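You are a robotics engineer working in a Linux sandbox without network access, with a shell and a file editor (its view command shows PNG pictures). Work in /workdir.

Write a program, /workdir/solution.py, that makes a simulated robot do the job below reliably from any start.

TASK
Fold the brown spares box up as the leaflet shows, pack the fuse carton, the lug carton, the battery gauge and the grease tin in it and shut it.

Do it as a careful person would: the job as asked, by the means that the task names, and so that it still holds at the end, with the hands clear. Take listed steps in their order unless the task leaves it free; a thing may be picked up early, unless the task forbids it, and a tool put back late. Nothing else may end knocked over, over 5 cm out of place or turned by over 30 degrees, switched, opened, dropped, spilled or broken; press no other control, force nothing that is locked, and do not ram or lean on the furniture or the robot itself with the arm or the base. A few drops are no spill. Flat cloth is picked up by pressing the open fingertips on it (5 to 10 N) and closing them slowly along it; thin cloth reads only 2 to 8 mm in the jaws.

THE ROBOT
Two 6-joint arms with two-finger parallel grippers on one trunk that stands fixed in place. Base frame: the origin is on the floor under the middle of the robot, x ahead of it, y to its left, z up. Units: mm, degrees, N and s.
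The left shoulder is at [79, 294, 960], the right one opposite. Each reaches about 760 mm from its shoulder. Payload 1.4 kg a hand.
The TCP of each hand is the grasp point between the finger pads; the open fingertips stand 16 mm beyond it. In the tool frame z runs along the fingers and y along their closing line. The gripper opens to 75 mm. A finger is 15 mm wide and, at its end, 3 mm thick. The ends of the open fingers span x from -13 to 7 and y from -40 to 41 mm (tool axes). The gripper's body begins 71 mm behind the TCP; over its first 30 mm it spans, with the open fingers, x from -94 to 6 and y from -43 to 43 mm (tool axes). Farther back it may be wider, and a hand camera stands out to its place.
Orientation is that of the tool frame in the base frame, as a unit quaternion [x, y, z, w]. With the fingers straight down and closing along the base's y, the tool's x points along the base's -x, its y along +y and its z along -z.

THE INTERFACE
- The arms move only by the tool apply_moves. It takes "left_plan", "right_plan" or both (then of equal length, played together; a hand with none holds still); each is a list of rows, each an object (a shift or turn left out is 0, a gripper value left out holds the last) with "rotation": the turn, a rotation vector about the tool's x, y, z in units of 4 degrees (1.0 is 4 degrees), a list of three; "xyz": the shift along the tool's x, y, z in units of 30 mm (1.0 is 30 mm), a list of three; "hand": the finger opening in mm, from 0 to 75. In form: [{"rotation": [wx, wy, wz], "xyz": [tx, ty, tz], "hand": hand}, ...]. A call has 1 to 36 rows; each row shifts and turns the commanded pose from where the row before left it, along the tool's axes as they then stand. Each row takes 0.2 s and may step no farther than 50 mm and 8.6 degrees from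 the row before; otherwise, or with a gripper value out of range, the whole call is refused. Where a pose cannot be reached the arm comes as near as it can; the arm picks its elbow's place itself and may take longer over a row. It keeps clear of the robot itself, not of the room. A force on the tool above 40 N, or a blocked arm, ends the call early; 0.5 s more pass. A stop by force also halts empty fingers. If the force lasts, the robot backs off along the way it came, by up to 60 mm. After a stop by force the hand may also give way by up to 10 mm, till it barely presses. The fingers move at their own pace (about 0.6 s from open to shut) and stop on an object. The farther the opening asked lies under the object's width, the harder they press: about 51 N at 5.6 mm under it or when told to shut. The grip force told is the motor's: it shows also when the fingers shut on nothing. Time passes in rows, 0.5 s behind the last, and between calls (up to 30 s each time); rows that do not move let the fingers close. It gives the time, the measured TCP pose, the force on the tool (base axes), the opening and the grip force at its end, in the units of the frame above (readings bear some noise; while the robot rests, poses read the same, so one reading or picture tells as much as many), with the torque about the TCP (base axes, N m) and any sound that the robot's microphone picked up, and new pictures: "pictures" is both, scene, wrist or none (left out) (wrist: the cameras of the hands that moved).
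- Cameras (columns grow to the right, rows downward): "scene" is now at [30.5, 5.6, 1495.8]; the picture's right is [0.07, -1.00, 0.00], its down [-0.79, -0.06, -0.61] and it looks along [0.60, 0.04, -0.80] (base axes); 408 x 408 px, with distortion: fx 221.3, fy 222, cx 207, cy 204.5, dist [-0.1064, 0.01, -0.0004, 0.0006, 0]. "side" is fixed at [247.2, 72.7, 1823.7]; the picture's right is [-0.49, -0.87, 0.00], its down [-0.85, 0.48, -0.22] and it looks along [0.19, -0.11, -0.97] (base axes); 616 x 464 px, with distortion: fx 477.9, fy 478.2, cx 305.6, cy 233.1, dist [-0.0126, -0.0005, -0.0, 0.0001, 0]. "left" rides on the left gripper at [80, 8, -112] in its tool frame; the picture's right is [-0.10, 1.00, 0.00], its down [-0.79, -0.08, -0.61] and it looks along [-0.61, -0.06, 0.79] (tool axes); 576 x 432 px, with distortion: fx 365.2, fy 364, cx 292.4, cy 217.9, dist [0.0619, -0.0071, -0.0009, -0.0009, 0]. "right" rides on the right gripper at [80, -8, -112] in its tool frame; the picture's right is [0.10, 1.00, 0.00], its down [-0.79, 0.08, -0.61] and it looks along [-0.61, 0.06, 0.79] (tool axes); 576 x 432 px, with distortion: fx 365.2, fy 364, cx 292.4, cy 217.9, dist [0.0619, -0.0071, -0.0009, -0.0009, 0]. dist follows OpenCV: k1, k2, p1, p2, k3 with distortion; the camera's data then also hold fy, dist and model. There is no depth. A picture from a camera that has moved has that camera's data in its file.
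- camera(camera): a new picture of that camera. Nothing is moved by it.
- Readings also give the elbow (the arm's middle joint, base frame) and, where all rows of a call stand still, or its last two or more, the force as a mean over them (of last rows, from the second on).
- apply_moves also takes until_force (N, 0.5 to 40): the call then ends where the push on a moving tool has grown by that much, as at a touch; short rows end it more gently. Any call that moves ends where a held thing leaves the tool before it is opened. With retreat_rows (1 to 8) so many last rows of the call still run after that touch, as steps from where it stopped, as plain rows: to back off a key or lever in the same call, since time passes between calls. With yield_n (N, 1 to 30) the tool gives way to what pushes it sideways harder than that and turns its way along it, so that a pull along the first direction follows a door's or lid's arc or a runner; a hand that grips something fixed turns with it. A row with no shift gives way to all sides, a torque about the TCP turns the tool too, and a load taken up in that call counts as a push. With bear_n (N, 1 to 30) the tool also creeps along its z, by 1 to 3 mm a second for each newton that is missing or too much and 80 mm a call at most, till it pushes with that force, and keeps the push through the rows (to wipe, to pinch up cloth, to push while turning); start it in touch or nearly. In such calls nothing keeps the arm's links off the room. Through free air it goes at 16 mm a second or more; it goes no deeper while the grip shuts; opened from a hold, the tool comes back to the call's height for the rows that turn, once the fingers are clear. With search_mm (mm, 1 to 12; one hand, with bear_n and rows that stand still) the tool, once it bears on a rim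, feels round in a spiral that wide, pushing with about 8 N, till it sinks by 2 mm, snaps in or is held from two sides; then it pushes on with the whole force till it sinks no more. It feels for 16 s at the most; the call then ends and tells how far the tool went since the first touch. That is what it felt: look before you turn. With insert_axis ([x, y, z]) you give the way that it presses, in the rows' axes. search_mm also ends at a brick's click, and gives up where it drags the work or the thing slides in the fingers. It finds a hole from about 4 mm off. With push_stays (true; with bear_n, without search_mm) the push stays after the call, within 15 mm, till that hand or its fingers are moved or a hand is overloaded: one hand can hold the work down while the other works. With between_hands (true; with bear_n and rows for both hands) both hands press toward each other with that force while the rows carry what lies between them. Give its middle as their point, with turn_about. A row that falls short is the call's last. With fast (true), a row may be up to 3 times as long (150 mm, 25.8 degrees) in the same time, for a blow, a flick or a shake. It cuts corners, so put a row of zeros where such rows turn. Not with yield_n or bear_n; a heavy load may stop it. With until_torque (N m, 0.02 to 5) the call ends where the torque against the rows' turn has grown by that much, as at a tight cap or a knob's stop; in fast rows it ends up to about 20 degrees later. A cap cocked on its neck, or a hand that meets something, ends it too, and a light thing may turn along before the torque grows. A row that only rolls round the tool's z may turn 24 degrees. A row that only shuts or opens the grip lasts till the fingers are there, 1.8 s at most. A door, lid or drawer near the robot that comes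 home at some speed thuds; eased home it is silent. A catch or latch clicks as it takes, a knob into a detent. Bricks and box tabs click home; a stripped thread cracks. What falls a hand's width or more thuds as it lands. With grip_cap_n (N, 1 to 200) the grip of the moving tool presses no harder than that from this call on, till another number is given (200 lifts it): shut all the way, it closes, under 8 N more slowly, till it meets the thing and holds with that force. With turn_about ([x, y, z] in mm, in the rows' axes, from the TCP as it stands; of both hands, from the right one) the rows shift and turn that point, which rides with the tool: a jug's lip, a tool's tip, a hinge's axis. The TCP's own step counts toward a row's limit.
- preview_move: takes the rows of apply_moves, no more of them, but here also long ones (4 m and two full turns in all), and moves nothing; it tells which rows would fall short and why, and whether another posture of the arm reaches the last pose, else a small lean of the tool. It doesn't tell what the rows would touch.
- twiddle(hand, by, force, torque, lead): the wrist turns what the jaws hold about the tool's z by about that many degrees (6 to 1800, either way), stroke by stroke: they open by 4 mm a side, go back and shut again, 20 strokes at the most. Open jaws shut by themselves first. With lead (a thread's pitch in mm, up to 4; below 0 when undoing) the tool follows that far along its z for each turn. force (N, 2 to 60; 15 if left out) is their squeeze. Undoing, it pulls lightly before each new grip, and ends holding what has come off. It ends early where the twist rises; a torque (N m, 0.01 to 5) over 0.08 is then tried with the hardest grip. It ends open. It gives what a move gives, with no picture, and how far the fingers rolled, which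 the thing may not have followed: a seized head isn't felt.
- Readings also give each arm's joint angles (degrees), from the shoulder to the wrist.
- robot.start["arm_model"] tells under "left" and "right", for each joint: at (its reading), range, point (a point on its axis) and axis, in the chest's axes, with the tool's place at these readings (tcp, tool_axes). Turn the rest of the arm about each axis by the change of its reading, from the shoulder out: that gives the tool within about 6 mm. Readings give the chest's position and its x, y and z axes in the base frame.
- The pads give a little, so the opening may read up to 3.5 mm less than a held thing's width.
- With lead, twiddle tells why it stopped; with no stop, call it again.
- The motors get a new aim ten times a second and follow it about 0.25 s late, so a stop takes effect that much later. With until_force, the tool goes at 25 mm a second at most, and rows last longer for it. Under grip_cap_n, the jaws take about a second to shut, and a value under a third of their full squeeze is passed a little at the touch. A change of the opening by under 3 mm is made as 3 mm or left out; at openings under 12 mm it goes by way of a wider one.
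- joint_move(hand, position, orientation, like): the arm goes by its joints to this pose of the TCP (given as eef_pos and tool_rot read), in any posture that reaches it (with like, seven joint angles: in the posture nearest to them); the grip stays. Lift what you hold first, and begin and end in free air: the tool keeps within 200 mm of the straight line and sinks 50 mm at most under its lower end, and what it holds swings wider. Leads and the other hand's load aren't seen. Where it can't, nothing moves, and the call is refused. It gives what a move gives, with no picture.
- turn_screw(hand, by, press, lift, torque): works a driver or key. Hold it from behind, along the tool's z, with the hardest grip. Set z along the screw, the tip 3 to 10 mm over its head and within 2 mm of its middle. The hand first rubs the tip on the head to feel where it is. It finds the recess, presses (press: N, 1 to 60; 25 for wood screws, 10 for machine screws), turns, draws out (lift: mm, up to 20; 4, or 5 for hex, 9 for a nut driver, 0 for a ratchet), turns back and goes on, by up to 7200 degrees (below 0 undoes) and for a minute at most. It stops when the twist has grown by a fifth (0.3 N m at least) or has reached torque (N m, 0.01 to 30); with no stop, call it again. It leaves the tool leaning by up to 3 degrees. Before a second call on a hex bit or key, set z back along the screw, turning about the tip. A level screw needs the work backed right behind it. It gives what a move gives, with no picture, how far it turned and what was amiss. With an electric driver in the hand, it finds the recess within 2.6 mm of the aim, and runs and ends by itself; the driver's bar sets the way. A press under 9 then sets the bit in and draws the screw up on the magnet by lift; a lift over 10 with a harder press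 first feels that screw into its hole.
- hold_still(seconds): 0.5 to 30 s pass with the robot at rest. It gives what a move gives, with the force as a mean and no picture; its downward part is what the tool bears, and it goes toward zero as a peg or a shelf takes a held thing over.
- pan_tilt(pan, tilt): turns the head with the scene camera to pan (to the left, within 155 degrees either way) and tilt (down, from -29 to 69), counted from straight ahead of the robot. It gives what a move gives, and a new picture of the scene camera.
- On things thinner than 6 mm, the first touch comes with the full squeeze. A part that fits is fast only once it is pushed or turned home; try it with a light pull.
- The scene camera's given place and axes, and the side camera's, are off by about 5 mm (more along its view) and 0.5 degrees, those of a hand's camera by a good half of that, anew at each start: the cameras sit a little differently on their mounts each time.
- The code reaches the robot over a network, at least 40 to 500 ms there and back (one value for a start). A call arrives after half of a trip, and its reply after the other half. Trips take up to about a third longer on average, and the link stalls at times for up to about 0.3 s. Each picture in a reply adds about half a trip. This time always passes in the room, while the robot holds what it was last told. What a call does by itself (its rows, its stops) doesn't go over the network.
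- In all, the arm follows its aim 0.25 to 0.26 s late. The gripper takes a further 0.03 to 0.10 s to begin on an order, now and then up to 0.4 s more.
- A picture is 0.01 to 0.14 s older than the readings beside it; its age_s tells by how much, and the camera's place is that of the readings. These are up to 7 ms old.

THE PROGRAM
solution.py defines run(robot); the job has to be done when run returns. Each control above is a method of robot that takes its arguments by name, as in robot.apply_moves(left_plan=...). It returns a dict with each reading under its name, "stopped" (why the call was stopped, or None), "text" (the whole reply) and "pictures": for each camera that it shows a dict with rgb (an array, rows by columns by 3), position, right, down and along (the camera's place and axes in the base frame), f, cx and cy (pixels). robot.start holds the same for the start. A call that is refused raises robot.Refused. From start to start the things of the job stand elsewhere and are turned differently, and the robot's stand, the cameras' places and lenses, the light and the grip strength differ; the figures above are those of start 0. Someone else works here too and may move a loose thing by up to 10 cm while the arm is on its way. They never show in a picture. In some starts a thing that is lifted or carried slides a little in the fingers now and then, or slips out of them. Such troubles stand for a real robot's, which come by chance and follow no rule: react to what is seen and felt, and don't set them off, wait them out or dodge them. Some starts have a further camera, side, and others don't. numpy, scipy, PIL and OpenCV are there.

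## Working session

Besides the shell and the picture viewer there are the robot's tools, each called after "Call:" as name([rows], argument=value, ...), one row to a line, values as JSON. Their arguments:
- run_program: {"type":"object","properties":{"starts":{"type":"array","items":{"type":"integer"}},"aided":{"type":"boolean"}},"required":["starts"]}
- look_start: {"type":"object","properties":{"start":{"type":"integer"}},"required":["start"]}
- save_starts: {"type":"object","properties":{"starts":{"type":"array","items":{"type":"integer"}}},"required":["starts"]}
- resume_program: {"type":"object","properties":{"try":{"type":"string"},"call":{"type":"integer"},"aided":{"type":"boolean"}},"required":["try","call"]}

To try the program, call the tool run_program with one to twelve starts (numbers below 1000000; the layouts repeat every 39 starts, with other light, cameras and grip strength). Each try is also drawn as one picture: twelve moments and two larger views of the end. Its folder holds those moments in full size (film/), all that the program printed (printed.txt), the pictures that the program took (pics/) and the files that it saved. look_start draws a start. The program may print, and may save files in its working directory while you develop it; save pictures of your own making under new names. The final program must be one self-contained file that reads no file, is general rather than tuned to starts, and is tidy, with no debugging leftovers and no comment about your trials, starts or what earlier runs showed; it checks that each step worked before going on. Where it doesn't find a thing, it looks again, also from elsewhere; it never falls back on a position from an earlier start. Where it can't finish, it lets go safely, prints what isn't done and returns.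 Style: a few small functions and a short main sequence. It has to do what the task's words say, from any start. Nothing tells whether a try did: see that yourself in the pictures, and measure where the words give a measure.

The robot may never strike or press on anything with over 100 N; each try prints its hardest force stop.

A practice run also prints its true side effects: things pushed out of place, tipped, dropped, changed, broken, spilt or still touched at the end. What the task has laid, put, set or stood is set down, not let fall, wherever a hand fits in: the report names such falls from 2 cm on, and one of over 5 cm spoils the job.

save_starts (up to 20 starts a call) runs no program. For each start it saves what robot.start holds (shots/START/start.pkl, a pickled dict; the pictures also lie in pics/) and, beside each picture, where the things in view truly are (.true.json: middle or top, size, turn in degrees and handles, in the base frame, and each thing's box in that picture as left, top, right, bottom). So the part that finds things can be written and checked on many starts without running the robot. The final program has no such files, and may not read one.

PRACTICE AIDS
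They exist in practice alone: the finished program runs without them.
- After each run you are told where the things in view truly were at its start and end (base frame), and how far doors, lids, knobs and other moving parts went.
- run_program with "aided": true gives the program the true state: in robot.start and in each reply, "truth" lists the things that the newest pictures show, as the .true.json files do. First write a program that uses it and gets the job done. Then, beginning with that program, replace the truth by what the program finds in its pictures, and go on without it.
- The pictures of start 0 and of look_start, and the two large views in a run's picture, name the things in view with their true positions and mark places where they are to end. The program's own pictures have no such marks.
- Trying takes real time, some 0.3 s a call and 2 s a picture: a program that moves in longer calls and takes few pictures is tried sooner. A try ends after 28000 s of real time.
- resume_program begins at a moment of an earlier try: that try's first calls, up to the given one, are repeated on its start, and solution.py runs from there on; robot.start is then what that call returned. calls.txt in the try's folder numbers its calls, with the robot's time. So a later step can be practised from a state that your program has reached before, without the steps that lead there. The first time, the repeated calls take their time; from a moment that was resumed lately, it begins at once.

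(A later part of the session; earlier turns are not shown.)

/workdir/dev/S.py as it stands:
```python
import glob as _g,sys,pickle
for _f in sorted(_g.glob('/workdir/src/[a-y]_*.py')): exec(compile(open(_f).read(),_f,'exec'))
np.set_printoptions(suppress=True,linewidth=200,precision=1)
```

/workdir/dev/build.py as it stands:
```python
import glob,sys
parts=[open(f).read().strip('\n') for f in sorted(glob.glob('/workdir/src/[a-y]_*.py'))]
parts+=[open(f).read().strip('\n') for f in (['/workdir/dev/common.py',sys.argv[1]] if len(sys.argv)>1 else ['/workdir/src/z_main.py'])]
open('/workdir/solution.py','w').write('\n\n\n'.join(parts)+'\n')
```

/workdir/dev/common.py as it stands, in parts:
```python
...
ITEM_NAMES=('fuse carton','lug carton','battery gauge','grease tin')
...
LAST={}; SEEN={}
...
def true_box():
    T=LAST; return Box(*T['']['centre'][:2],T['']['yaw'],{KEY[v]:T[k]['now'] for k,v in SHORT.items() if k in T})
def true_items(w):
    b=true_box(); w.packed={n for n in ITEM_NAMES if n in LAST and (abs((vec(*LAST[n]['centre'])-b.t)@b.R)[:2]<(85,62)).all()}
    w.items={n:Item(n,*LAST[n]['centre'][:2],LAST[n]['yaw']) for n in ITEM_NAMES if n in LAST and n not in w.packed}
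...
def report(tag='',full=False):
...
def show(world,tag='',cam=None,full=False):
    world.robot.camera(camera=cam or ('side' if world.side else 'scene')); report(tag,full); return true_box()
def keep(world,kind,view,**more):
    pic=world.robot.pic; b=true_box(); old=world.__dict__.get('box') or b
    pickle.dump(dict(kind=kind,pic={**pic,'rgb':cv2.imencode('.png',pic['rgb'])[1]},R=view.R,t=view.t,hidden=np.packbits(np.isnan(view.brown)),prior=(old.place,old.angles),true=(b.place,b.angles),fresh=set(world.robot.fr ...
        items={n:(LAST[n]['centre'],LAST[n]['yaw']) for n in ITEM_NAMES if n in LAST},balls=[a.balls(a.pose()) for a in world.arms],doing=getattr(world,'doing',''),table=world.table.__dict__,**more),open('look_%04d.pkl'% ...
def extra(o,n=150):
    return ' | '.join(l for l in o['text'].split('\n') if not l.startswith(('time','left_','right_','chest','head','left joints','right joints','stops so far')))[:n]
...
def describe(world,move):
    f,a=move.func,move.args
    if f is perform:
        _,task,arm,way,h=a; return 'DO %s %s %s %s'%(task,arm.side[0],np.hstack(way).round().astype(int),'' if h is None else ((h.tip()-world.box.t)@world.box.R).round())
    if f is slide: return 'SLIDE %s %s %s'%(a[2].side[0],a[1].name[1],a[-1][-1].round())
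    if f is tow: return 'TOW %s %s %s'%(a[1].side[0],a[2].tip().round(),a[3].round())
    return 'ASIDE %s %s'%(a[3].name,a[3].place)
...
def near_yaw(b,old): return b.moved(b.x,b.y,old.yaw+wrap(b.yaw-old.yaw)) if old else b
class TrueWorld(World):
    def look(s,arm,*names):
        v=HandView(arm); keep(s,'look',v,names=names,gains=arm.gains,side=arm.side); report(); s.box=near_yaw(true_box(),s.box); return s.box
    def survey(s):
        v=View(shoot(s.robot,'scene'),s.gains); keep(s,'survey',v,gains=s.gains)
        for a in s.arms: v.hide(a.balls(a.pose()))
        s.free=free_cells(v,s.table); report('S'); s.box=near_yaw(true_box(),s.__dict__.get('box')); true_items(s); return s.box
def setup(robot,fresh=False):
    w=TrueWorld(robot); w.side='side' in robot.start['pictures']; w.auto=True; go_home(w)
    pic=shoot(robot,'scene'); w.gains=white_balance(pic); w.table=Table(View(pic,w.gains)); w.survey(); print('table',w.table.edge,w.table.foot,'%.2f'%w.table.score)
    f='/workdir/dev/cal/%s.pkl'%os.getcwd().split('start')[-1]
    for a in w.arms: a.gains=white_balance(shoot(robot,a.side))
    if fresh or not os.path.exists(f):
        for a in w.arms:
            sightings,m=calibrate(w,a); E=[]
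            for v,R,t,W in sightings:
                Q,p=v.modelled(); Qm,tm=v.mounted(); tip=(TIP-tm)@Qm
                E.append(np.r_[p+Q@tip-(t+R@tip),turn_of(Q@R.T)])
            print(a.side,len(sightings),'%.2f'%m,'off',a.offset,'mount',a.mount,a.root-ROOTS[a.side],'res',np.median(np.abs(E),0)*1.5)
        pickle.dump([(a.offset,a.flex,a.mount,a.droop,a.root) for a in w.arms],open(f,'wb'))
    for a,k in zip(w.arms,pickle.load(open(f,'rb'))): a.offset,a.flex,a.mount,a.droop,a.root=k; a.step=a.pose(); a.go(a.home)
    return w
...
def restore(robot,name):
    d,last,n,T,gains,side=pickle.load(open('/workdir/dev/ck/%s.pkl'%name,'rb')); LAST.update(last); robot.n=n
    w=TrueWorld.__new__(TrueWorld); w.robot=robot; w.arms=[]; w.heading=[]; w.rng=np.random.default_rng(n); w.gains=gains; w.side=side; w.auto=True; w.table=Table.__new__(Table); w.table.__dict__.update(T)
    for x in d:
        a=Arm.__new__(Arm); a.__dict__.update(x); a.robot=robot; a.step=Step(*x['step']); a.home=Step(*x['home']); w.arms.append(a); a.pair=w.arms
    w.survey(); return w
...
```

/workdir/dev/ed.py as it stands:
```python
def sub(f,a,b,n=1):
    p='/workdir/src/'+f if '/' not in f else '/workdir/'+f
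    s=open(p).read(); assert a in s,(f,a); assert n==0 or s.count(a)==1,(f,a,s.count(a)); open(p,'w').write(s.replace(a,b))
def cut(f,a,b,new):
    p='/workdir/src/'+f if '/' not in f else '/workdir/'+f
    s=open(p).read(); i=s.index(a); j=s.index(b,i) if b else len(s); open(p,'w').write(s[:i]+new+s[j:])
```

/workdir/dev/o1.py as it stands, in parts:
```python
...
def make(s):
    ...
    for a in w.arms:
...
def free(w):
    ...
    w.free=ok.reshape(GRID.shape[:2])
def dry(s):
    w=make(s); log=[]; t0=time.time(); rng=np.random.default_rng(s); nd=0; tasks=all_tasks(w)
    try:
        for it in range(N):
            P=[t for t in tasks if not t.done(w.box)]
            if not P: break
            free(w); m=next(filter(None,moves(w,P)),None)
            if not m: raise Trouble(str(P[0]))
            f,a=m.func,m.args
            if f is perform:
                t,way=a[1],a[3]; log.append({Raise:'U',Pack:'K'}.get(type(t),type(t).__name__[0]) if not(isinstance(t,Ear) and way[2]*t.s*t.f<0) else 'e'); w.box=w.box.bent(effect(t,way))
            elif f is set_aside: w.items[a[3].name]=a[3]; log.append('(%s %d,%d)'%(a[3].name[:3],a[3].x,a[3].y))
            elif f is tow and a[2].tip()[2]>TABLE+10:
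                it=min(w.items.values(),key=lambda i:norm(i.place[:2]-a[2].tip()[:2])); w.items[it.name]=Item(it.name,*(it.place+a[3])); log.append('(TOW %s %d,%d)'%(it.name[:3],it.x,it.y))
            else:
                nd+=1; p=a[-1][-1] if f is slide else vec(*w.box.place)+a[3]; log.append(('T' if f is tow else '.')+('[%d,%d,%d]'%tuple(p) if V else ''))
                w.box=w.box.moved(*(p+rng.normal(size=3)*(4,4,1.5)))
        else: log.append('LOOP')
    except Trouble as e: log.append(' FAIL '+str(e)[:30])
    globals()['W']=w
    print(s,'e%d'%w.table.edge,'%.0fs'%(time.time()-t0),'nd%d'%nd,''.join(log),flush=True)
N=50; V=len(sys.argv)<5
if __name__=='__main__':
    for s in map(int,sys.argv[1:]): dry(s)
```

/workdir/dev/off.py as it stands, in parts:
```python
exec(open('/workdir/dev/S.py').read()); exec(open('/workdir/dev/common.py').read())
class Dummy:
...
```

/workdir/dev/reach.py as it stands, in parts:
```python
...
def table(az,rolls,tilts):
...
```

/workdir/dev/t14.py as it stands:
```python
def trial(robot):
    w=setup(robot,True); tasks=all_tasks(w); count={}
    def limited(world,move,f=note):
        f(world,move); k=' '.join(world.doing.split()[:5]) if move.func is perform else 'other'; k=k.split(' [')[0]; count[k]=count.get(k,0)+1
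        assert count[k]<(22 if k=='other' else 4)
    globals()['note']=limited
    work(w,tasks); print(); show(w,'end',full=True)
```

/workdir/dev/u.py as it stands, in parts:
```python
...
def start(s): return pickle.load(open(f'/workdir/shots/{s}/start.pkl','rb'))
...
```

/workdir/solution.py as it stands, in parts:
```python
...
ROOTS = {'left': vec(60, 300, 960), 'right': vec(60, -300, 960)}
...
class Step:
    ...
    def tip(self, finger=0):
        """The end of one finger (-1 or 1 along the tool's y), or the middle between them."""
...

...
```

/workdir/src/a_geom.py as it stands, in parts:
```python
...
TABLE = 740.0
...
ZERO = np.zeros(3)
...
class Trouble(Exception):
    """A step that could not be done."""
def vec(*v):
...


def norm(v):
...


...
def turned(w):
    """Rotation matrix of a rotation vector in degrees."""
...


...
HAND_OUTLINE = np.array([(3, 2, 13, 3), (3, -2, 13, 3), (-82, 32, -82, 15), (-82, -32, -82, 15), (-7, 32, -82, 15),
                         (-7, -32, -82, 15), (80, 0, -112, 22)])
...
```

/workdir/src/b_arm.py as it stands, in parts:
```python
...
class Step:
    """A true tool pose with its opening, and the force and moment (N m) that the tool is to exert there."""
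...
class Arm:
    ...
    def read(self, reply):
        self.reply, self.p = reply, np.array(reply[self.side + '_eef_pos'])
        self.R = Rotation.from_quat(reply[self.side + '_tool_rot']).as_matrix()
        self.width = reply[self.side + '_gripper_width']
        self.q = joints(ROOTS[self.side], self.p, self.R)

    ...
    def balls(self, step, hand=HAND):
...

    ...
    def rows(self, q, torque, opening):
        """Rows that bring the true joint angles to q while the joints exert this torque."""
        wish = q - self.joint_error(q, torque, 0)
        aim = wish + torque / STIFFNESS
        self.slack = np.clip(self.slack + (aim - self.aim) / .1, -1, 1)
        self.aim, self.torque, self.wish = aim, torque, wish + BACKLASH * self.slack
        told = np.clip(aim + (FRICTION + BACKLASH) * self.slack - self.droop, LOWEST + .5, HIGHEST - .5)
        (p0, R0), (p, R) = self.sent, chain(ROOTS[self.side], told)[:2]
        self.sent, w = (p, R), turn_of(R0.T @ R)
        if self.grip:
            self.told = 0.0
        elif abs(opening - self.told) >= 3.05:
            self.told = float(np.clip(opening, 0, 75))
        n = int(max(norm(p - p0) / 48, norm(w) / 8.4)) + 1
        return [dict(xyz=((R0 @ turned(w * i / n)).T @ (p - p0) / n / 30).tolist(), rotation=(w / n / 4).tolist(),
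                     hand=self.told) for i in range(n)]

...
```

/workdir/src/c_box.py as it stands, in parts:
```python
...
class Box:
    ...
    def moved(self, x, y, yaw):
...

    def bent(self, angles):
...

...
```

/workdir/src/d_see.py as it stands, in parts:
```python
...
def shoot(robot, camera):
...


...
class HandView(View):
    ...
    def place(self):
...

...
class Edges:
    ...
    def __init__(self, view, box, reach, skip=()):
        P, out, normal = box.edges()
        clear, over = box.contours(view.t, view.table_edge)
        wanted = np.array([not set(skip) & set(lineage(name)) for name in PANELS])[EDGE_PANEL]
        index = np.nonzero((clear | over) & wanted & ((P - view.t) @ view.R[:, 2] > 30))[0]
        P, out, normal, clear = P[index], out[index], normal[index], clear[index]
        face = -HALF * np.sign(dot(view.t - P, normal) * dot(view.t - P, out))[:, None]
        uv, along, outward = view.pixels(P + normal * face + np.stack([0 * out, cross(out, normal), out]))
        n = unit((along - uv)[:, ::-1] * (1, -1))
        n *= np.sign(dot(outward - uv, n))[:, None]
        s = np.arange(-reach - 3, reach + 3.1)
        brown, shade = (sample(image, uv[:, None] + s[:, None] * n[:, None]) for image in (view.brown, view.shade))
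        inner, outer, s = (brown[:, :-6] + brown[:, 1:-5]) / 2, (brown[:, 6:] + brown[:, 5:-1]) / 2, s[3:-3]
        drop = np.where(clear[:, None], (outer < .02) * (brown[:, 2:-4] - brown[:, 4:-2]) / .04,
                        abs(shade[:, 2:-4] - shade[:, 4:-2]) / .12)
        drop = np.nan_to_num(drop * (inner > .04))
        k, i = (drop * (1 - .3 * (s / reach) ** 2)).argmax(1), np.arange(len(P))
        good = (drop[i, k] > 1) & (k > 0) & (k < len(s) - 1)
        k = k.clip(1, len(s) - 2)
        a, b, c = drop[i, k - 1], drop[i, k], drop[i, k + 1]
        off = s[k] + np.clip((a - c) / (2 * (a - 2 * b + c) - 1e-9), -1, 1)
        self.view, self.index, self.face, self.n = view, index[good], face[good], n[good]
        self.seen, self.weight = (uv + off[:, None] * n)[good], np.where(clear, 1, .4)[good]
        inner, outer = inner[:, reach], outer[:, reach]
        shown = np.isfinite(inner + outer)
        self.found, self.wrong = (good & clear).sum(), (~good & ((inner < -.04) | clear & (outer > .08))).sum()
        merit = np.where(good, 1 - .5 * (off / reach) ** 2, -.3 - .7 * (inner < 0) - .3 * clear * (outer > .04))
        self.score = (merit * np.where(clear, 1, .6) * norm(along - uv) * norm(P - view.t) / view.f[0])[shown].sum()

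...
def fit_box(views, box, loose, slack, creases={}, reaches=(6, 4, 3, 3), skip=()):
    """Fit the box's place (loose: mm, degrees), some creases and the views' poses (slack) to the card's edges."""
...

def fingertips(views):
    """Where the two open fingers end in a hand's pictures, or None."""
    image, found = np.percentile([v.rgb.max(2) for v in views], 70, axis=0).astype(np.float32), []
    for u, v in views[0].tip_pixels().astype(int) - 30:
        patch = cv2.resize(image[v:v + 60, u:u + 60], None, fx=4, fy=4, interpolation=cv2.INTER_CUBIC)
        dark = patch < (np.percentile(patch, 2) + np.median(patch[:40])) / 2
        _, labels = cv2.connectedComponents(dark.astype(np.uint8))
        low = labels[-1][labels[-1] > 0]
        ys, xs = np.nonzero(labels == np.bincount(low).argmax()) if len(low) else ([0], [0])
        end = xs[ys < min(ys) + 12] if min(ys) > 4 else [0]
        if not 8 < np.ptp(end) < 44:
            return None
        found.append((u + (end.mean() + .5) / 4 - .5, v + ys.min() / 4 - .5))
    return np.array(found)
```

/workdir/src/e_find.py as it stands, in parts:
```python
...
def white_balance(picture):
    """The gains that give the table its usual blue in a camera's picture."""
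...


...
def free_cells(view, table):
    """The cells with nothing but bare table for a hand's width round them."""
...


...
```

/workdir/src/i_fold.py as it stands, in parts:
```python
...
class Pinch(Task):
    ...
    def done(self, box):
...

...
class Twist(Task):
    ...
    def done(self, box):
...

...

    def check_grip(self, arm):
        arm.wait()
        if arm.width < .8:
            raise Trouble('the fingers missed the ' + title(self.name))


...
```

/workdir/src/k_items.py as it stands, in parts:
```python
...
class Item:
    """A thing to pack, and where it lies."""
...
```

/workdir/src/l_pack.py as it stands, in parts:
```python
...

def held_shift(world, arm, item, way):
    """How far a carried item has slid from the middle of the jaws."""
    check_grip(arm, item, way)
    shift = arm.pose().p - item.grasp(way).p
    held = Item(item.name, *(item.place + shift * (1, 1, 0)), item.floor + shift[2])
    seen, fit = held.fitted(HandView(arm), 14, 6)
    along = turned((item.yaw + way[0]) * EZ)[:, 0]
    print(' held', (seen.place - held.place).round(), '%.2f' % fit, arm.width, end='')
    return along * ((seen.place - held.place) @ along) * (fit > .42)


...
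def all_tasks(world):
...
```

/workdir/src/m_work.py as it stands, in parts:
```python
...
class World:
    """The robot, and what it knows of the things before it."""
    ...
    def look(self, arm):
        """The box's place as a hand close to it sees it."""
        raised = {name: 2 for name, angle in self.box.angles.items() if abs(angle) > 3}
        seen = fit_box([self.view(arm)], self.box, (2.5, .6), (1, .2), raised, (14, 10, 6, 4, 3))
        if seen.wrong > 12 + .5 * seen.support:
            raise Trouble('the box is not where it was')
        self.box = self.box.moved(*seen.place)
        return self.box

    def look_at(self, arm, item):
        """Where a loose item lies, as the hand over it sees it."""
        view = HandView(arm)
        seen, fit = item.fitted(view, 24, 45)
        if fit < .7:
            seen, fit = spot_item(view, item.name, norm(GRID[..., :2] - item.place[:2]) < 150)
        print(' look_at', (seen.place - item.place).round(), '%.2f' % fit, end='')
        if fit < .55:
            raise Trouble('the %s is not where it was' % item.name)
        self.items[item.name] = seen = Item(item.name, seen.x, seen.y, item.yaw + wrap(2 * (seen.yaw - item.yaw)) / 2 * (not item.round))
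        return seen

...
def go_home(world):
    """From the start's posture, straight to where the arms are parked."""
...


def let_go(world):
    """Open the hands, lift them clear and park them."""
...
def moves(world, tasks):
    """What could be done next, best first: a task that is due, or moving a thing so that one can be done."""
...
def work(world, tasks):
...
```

View /tmp/m.png

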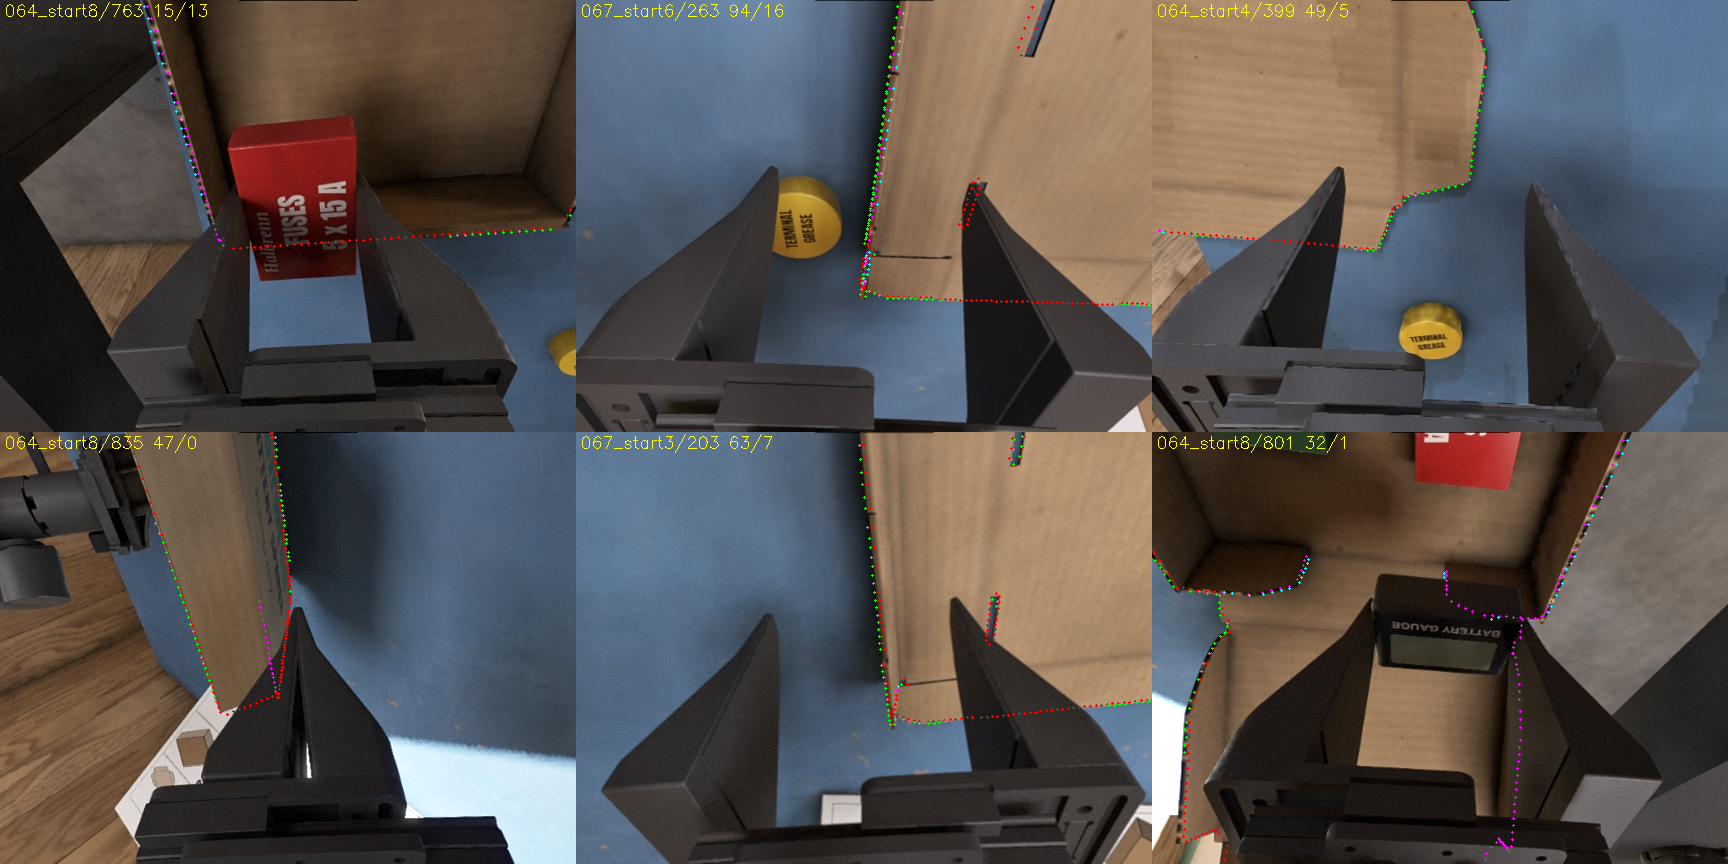

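```bash
cd /workdir && python3 - <<'EOF'
exec(open('/workdir/dev/ed.py').read())
cut('m_work.py','        seen = fit_box([self.view(arm)]','    def look_at','''        seen = fit_box([self.view(arm)], self.box, (2.5, .6), (1, .2), raised, (24, 16, 10, 6, 4, 3))
        if agrees(seen):
            self.box = self.box.moved(*seen.place)
        elif not agrees(fit_box([self.view()], self.box, (1, .3), (1, .1), reaches=(2, 2))):
            raise Trouble('the box is not where it was')
        return self.box

''')
sub('d_see.py','def fingertips','''def agrees(fit):
    return fit.wrong < 12 + .4 * fit.support


def fingertips''')
sub('d_see.py','clear & (outer > .08)','clear & (abs(outer - .2) < .12)')
sub('dev/common.py',"_,task,arm,way,h=a; return","_,task,i,k,h=a; arm,way=world.arms[i],task.ways[k][1]; return")
cut('dev/common.py','def keep(','def extra','''def packed_view(view):
    pic=view.pic
    return dict(pic={**pic,'rgb':cv2.imencode('.png',pic['rgb'])[1]},R=view.start[0],t=view.start[1],hidden=np.packbits(np.isnan(view.brown)),gains=view.gains,side=view.side)
def keep(world,kind,views,old,**more):
    b=true_box(); old=old or b
    pickle.dump(dict(kind=kind,views=[packed_view(v) for v in views],prior=(old.place,old.angles),true=(b.place,b.angles),changes=world.changes,
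        items={n:(LAST[n]['centre'],LAST[n]['yaw']) for n in ITEM_NAMES if n in LAST},doing=getattr(world,'doing',''),table=world.table.__dict__,**more),open('look_%04d.pkl'%world.robot.n,'wb'))
''')
cut('dev/common.py','class TrueWorld','def setup','''class TrueWorld(World):
    def view(s,arm=None):
        v=World.view(s,arm); v.pic=s.robot.pic; v.start=v.R,v.t; v.gains=arm.gains if arm else s.gains; v.side=arm and arm.side; s.shot.append(v); return v
    def look(s,arm):
        s.shot=[]; old=s.box
        try: return World.look(s,arm)
        finally: keep(s,'look',s.shot,old); d=(s.box.t-true_box().t)@s.box.R; print(' L%d,%d%s'%(round(d[0]),round(d[1]),'?'*(len(s.shot)-1)),end='')
    def survey(s):
        s.shot=[]; old=s.__dict__.get('box'); [s.view(a) for a in s.arms]; v=s.view(); keep(s,'survey',s.shot,old)
        s.free=free_cells(v,s.table); report(); s.box=near_yaw(true_box(),old); true_items(s); return s.box
''')
sub('dev/common.py',"; w.survey(); print('table'","\n    for a in w.arms: a.gains=white_balance(robot.start['pictures'][a.side])\n    w.survey(); print('table'")
sub('dev/common.py',"    for a in w.arms: a.gains=white_balance(shoot(robot,a.side))\n","    for a in w.arms: a.gains=white_balance(shoot(robot,a.side))\n")
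sub('dev/common.py',"w.heading=[];","w.heading=[]; w.changes={};")
sub('dev/common.py',"a.home=Step(*x['home']);","a.home=Step(*x['home']); a.parked=a.balls(a.home,HAND_OUTLINE)[2:];")
sub('dev/o1.py',"t,way=a[1],a[3];","t=a[1]; way=t.ways[a[3]][1];")
open('/workdir/dev/t14.py','w').write('''def trial(robot):
    w=setup(robot,True); tasks=all_tasks(w); count=[0]
    def limited(world,move,f=note):
        f(world,move); count[0]+=move.func is not perform
        assert count[0]<22 and (move.func is not perform or len(move.args[1].tried)<(8 if isinstance(move.args[1],Pinch) else 2))
    globals()['note']=limited
    work(w,tasks); print(); show(w,'end',full=True)
''')
EOF
cd dev; (OMP_NUM_THREADS=1 python3 o1.py 0 1 2 3 4 5 6 7 > /tmp/a.txt 2>&1 &  OMP_NUM_THREADS=1 python3 o1.py 8 9 10 11 12 16 17 20 > /tmp/b.txt 2>&1; wait); cat /tmp/a.txt /tmp/b.txt
```

```text
0 e274 55s nd8 TTPW.PWE.eERP.EPPW..WL.UKKKK.S
1 e198 37s nd6 PT(gre 352,-544).PW(fus 352,544)..Wee.EERPPPW..WLUKKKKS
2 e266 30s nd3 PWT(lug 352,544).PWe.EERPW.EPPWLUKKKKS
3 e198 48s nd8 P.PWT.WE(gre 352,-544).eeRPPPW.E..W.LUKKK.KS
4 e314 33s nd7 (bat 384,-512)(gre 480,-512)TT(lug 384,544)TPW.PWE.EeeRPPW..PWLUKKK.KS
5 e230 52s nd5 PWT..PWe.EERPPW.EPW.LUKKKKS
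6 e194 82s nd7 PWT.PWE.(fus 352,544).EE(gre 352,-544).eRPPPW.WL..UKKK(bat 352,-544)KS
7 e226 65s nd8 PPWT.WE.ee(gre 352,-544)..eRPPPW.WL.UKKKK..S
8 e238 93s nd9 TTPW.P.WE.eE.E.RPPPW.WL.UKKKK.S
9 e274 34s nd6 (bat 352,-544)TPWT.PWE.e(gre 448,-544).EeRPPW..PWLUKKKKS
10 e282 58s nd9 PWT..PWE.e.e.ERPPW.PW..L.UKKKKS
11 e230 90s nd7 PPWT.W(gre 352,544).ee.EE.RPPPW.W.L.UKKKKS
12 e234 38s nd7 TT(gre 352,-544)TPPW.WE.E.ERPPPW.EWLUKK(bat 352,-544)K.KS
16 e290 62s nd8 (fus 384,512)TPWT.PWE.e..eERPPW.PW.L.UKKKKS
17 e370 52s nd8 TPWT.PWEE.eRP.ePW.PW.LUK(lug 448,448)KTK.KS
20 e322 45s nd6 TTTPW.PWEE.eeRPPW.PW.LUKK(lug 416,448)K(bat 416,-448)KS
```

```bash
cd /workdir && python3 - <<'EOF'
exec(open('/workdir/dev/ed.py').read())
sub('dev/common.py',"    for a in w.arms: a.gains=white_balance(shoot(robot,a.side))\n","")
sub('dev/common.py',"white_balance(robot.start['pictures'][a.side])","white_balance(shoot(robot,a.side))")
EOF
sed -n '/^def setup/,/^class Counted/p' dev/common.py; python3 dev/build.py dev/t14.py; python3 -m pyflakes solution.py 2>/dev/null | head; cat dev/p
```

```text
def setup(robot,fresh=False):
    w=TrueWorld(robot); w.side='side' in robot.start['pictures']; w.auto=True; go_home(w)
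    pic=shoot(robot,'scene'); w.gains=white_balance(pic); w.table=Table(View(pic,w.gains))
    for a in w.arms: a.gains=white_balance(shoot(robot,a.side))
    w.survey(); print('table',w.table.edge,w.table.foot,'%.2f'%w.table.score)
    f='/workdir/dev/cal/%s.pkl'%os.getcwd().split('start')[-1]
    if fresh or not os.path.exists(f):
        for a in w.arms:
            sightings,m=calibrate(w,a); E=[]
            for v,R,t,W in sightings:
                Q,p=v.modelled(); Qm,tm=v.mounted(); tip=(TIP-tm)@Qm
                E.append(np.r_[p+Q@tip-(t+R@tip),turn_of(Q@R.T)])
            print(a.side,len(sightings),'%.2f'%m,'off',a.offset,'mount',a.mount,a.root-ROOTS[a.side],'res',np.median(np.abs(E),0)*1.5)
        pickle.dump([(a.offset,a.flex,a.mount,a.droop,a.root) for a in w.arms],open(f,'wb'))
    for a,k in zip(w.arms,pickle.load(open(f,'rb'))): a.offset,a.flex,a.mount,a.droop,a.root=k; a.step=a.pose(); a.go(a.home)
    return w
class Counted:
#!/bin/bash
grep -v '^$' $(ls -d /workdir/runs/*${2} | tail -1)/printed.txt | sed 's/np.float64//g; s/array//g; s/np.int64//g; s/  */ /g' | cut -c1-${1:-200}
```

```bash
cd /workdir/dev && cat > mock.py <<'EOF'
# smoke test: an ideal robot, no physics
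import sys
src=open('o1.py').read().split("if __name__")[0]; exec(src)
class Mock:
    class Refused(Exception): pass
    def __init__(s,st):
        s.start=st; s.n=0; s.t=0; s.P={k:(vec(*st[k+'_eef_pos']),Rotation.from_quat(st[k+'_tool_rot']).as_matrix()) for k in ROOTS}; s.w={k:75. for k in ROOTS}; s.thick=3
    def reply(s):
        s.n+=1; o=dict(stopped=None,text='click',time=s.t)
        for k,(p,R) in s.P.items(): o[k+'_eef_pos']=p; o[k+'_tool_rot']=Rotation.from_matrix(R).as_quat(); o[k+'_gripper_width']=max(s.w[k],s.thick)
        return o
    def apply_moves(s,**kw):
        for k in ROOTS:
            for r in kw.get(k+'_plan',[]):
                p,R=s.P[k]; assert norm(vec(*r['xyz']))*30<=50 and norm(vec(*r.get('rotation',ZERO)))*4<=8.6; s.P[k]=p+R@vec(*r['xyz'])*30,R@turned(4*vec(*r.get('rotation',ZERO))); s.w[k]=r.get('hand',s.w[k]); assert 0<=s.w[k]<=75
        s.t+=.2*max(len(kw.get(k+'_plan',[])) for k in ROOTS)+.7; return s.reply()
    def hold_still(s,seconds): s.t+=seconds; return s.reply()
    def joint_move(s,hand,position,orientation): return s.reply()
    def camera(s,camera): return dict(pictures={camera:s.start['pictures'][camera]})
def smoke(st):
    w0=make(st); w=World(Mock(u.start(st))); w.table,w.box,w.items=w0.table,w0.box,w0.items; w.gains=1; go_home(w)
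    w.look=lambda arm:w.box; w.look_at=lambda arm,item:item
    globals()['check_grip']=lambda *a:None; globals()['held_shift']=lambda *a:ZERO
    tasks=all_tasks(w)
    for it in range(60):
        P=[t for t in tasks if not t.done(w.box)]
        if not P: break
        free(w); m=next(filter(None,moves(w,P)),None); f,a=m.func,m.args
        try: m()
        except Trouble as e: print(describe(w,m),e); let_go(w)
        if f is perform and isinstance(a[1],Pack): w.packed.add(a[1].name)
        if f is perform and isinstance(a[1],Pinch): w.box=w.box.bent({a[1].name:a[1].goal+3})
        if f is set_aside: w.items[a[3].name]=a[3]
        if f is tow:
            if a[2].tip()[2]>TABLE+10: i=min(w.items.values(),key=lambda i:norm(i.place[:2]-a[2].tip()[:2])); w.items[i.name]=Item(i.name,*(i.place+a[3]))
            else: w.box=w.box.moved(*(vec(*w.box.place)+a[3]))
    print(st,'left',len(P),'t',round(w.robot.t),'calls',w.robot.n)
for st in sys.argv[1:]: smoke(int(st))
EOF
(OMP_NUM_THREADS=1 python3 mock.py 2 9 > /tmp/a.txt 2>&1 &  OMP_NUM_THREADS=1 python3 mock.py 4 5 > /tmp/b.txt 2>&1; wait); tail -n 12 /tmp/a.txt /tmp/b.txt | cut -c1-220
```

```text
==> /tmp/a.txt <==
 packed [-28. -24. -10.] 0.02 packed [32. 23.  2.] 0.05 packed [ 15.  -7. -10.] 0.30 packed [-30.  -5.   0.] 0.30 z332 left 0 t 1165 calls 331
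 packed [-30. -28. -29.] 0.30 packed [-30. -28. -29.] 0.30 packed [ 10.  -6. -13.] -0.17 packed [10. 27.  0.] 0.30 z349 left 0 t 1241 calls 351

==> /tmp/b.txt <==
 packed [-22. -28.  -3.] 0.14 packed [ 18.  34. -29.] -0.09 packed [-12.  -4.  14.] -0.29 packed [ 20. -12.   0.] -0.23 z364 left 0 t 1305 calls 364
 packed [ 20.  26. -28.] 0.08 packed [-23.  28.  23.] -0.18 packed [ 11. -11. -17.] 0.01 packed [ 27. -31.   0.] 0.17 z375 left 0 t 1193 calls 335
```

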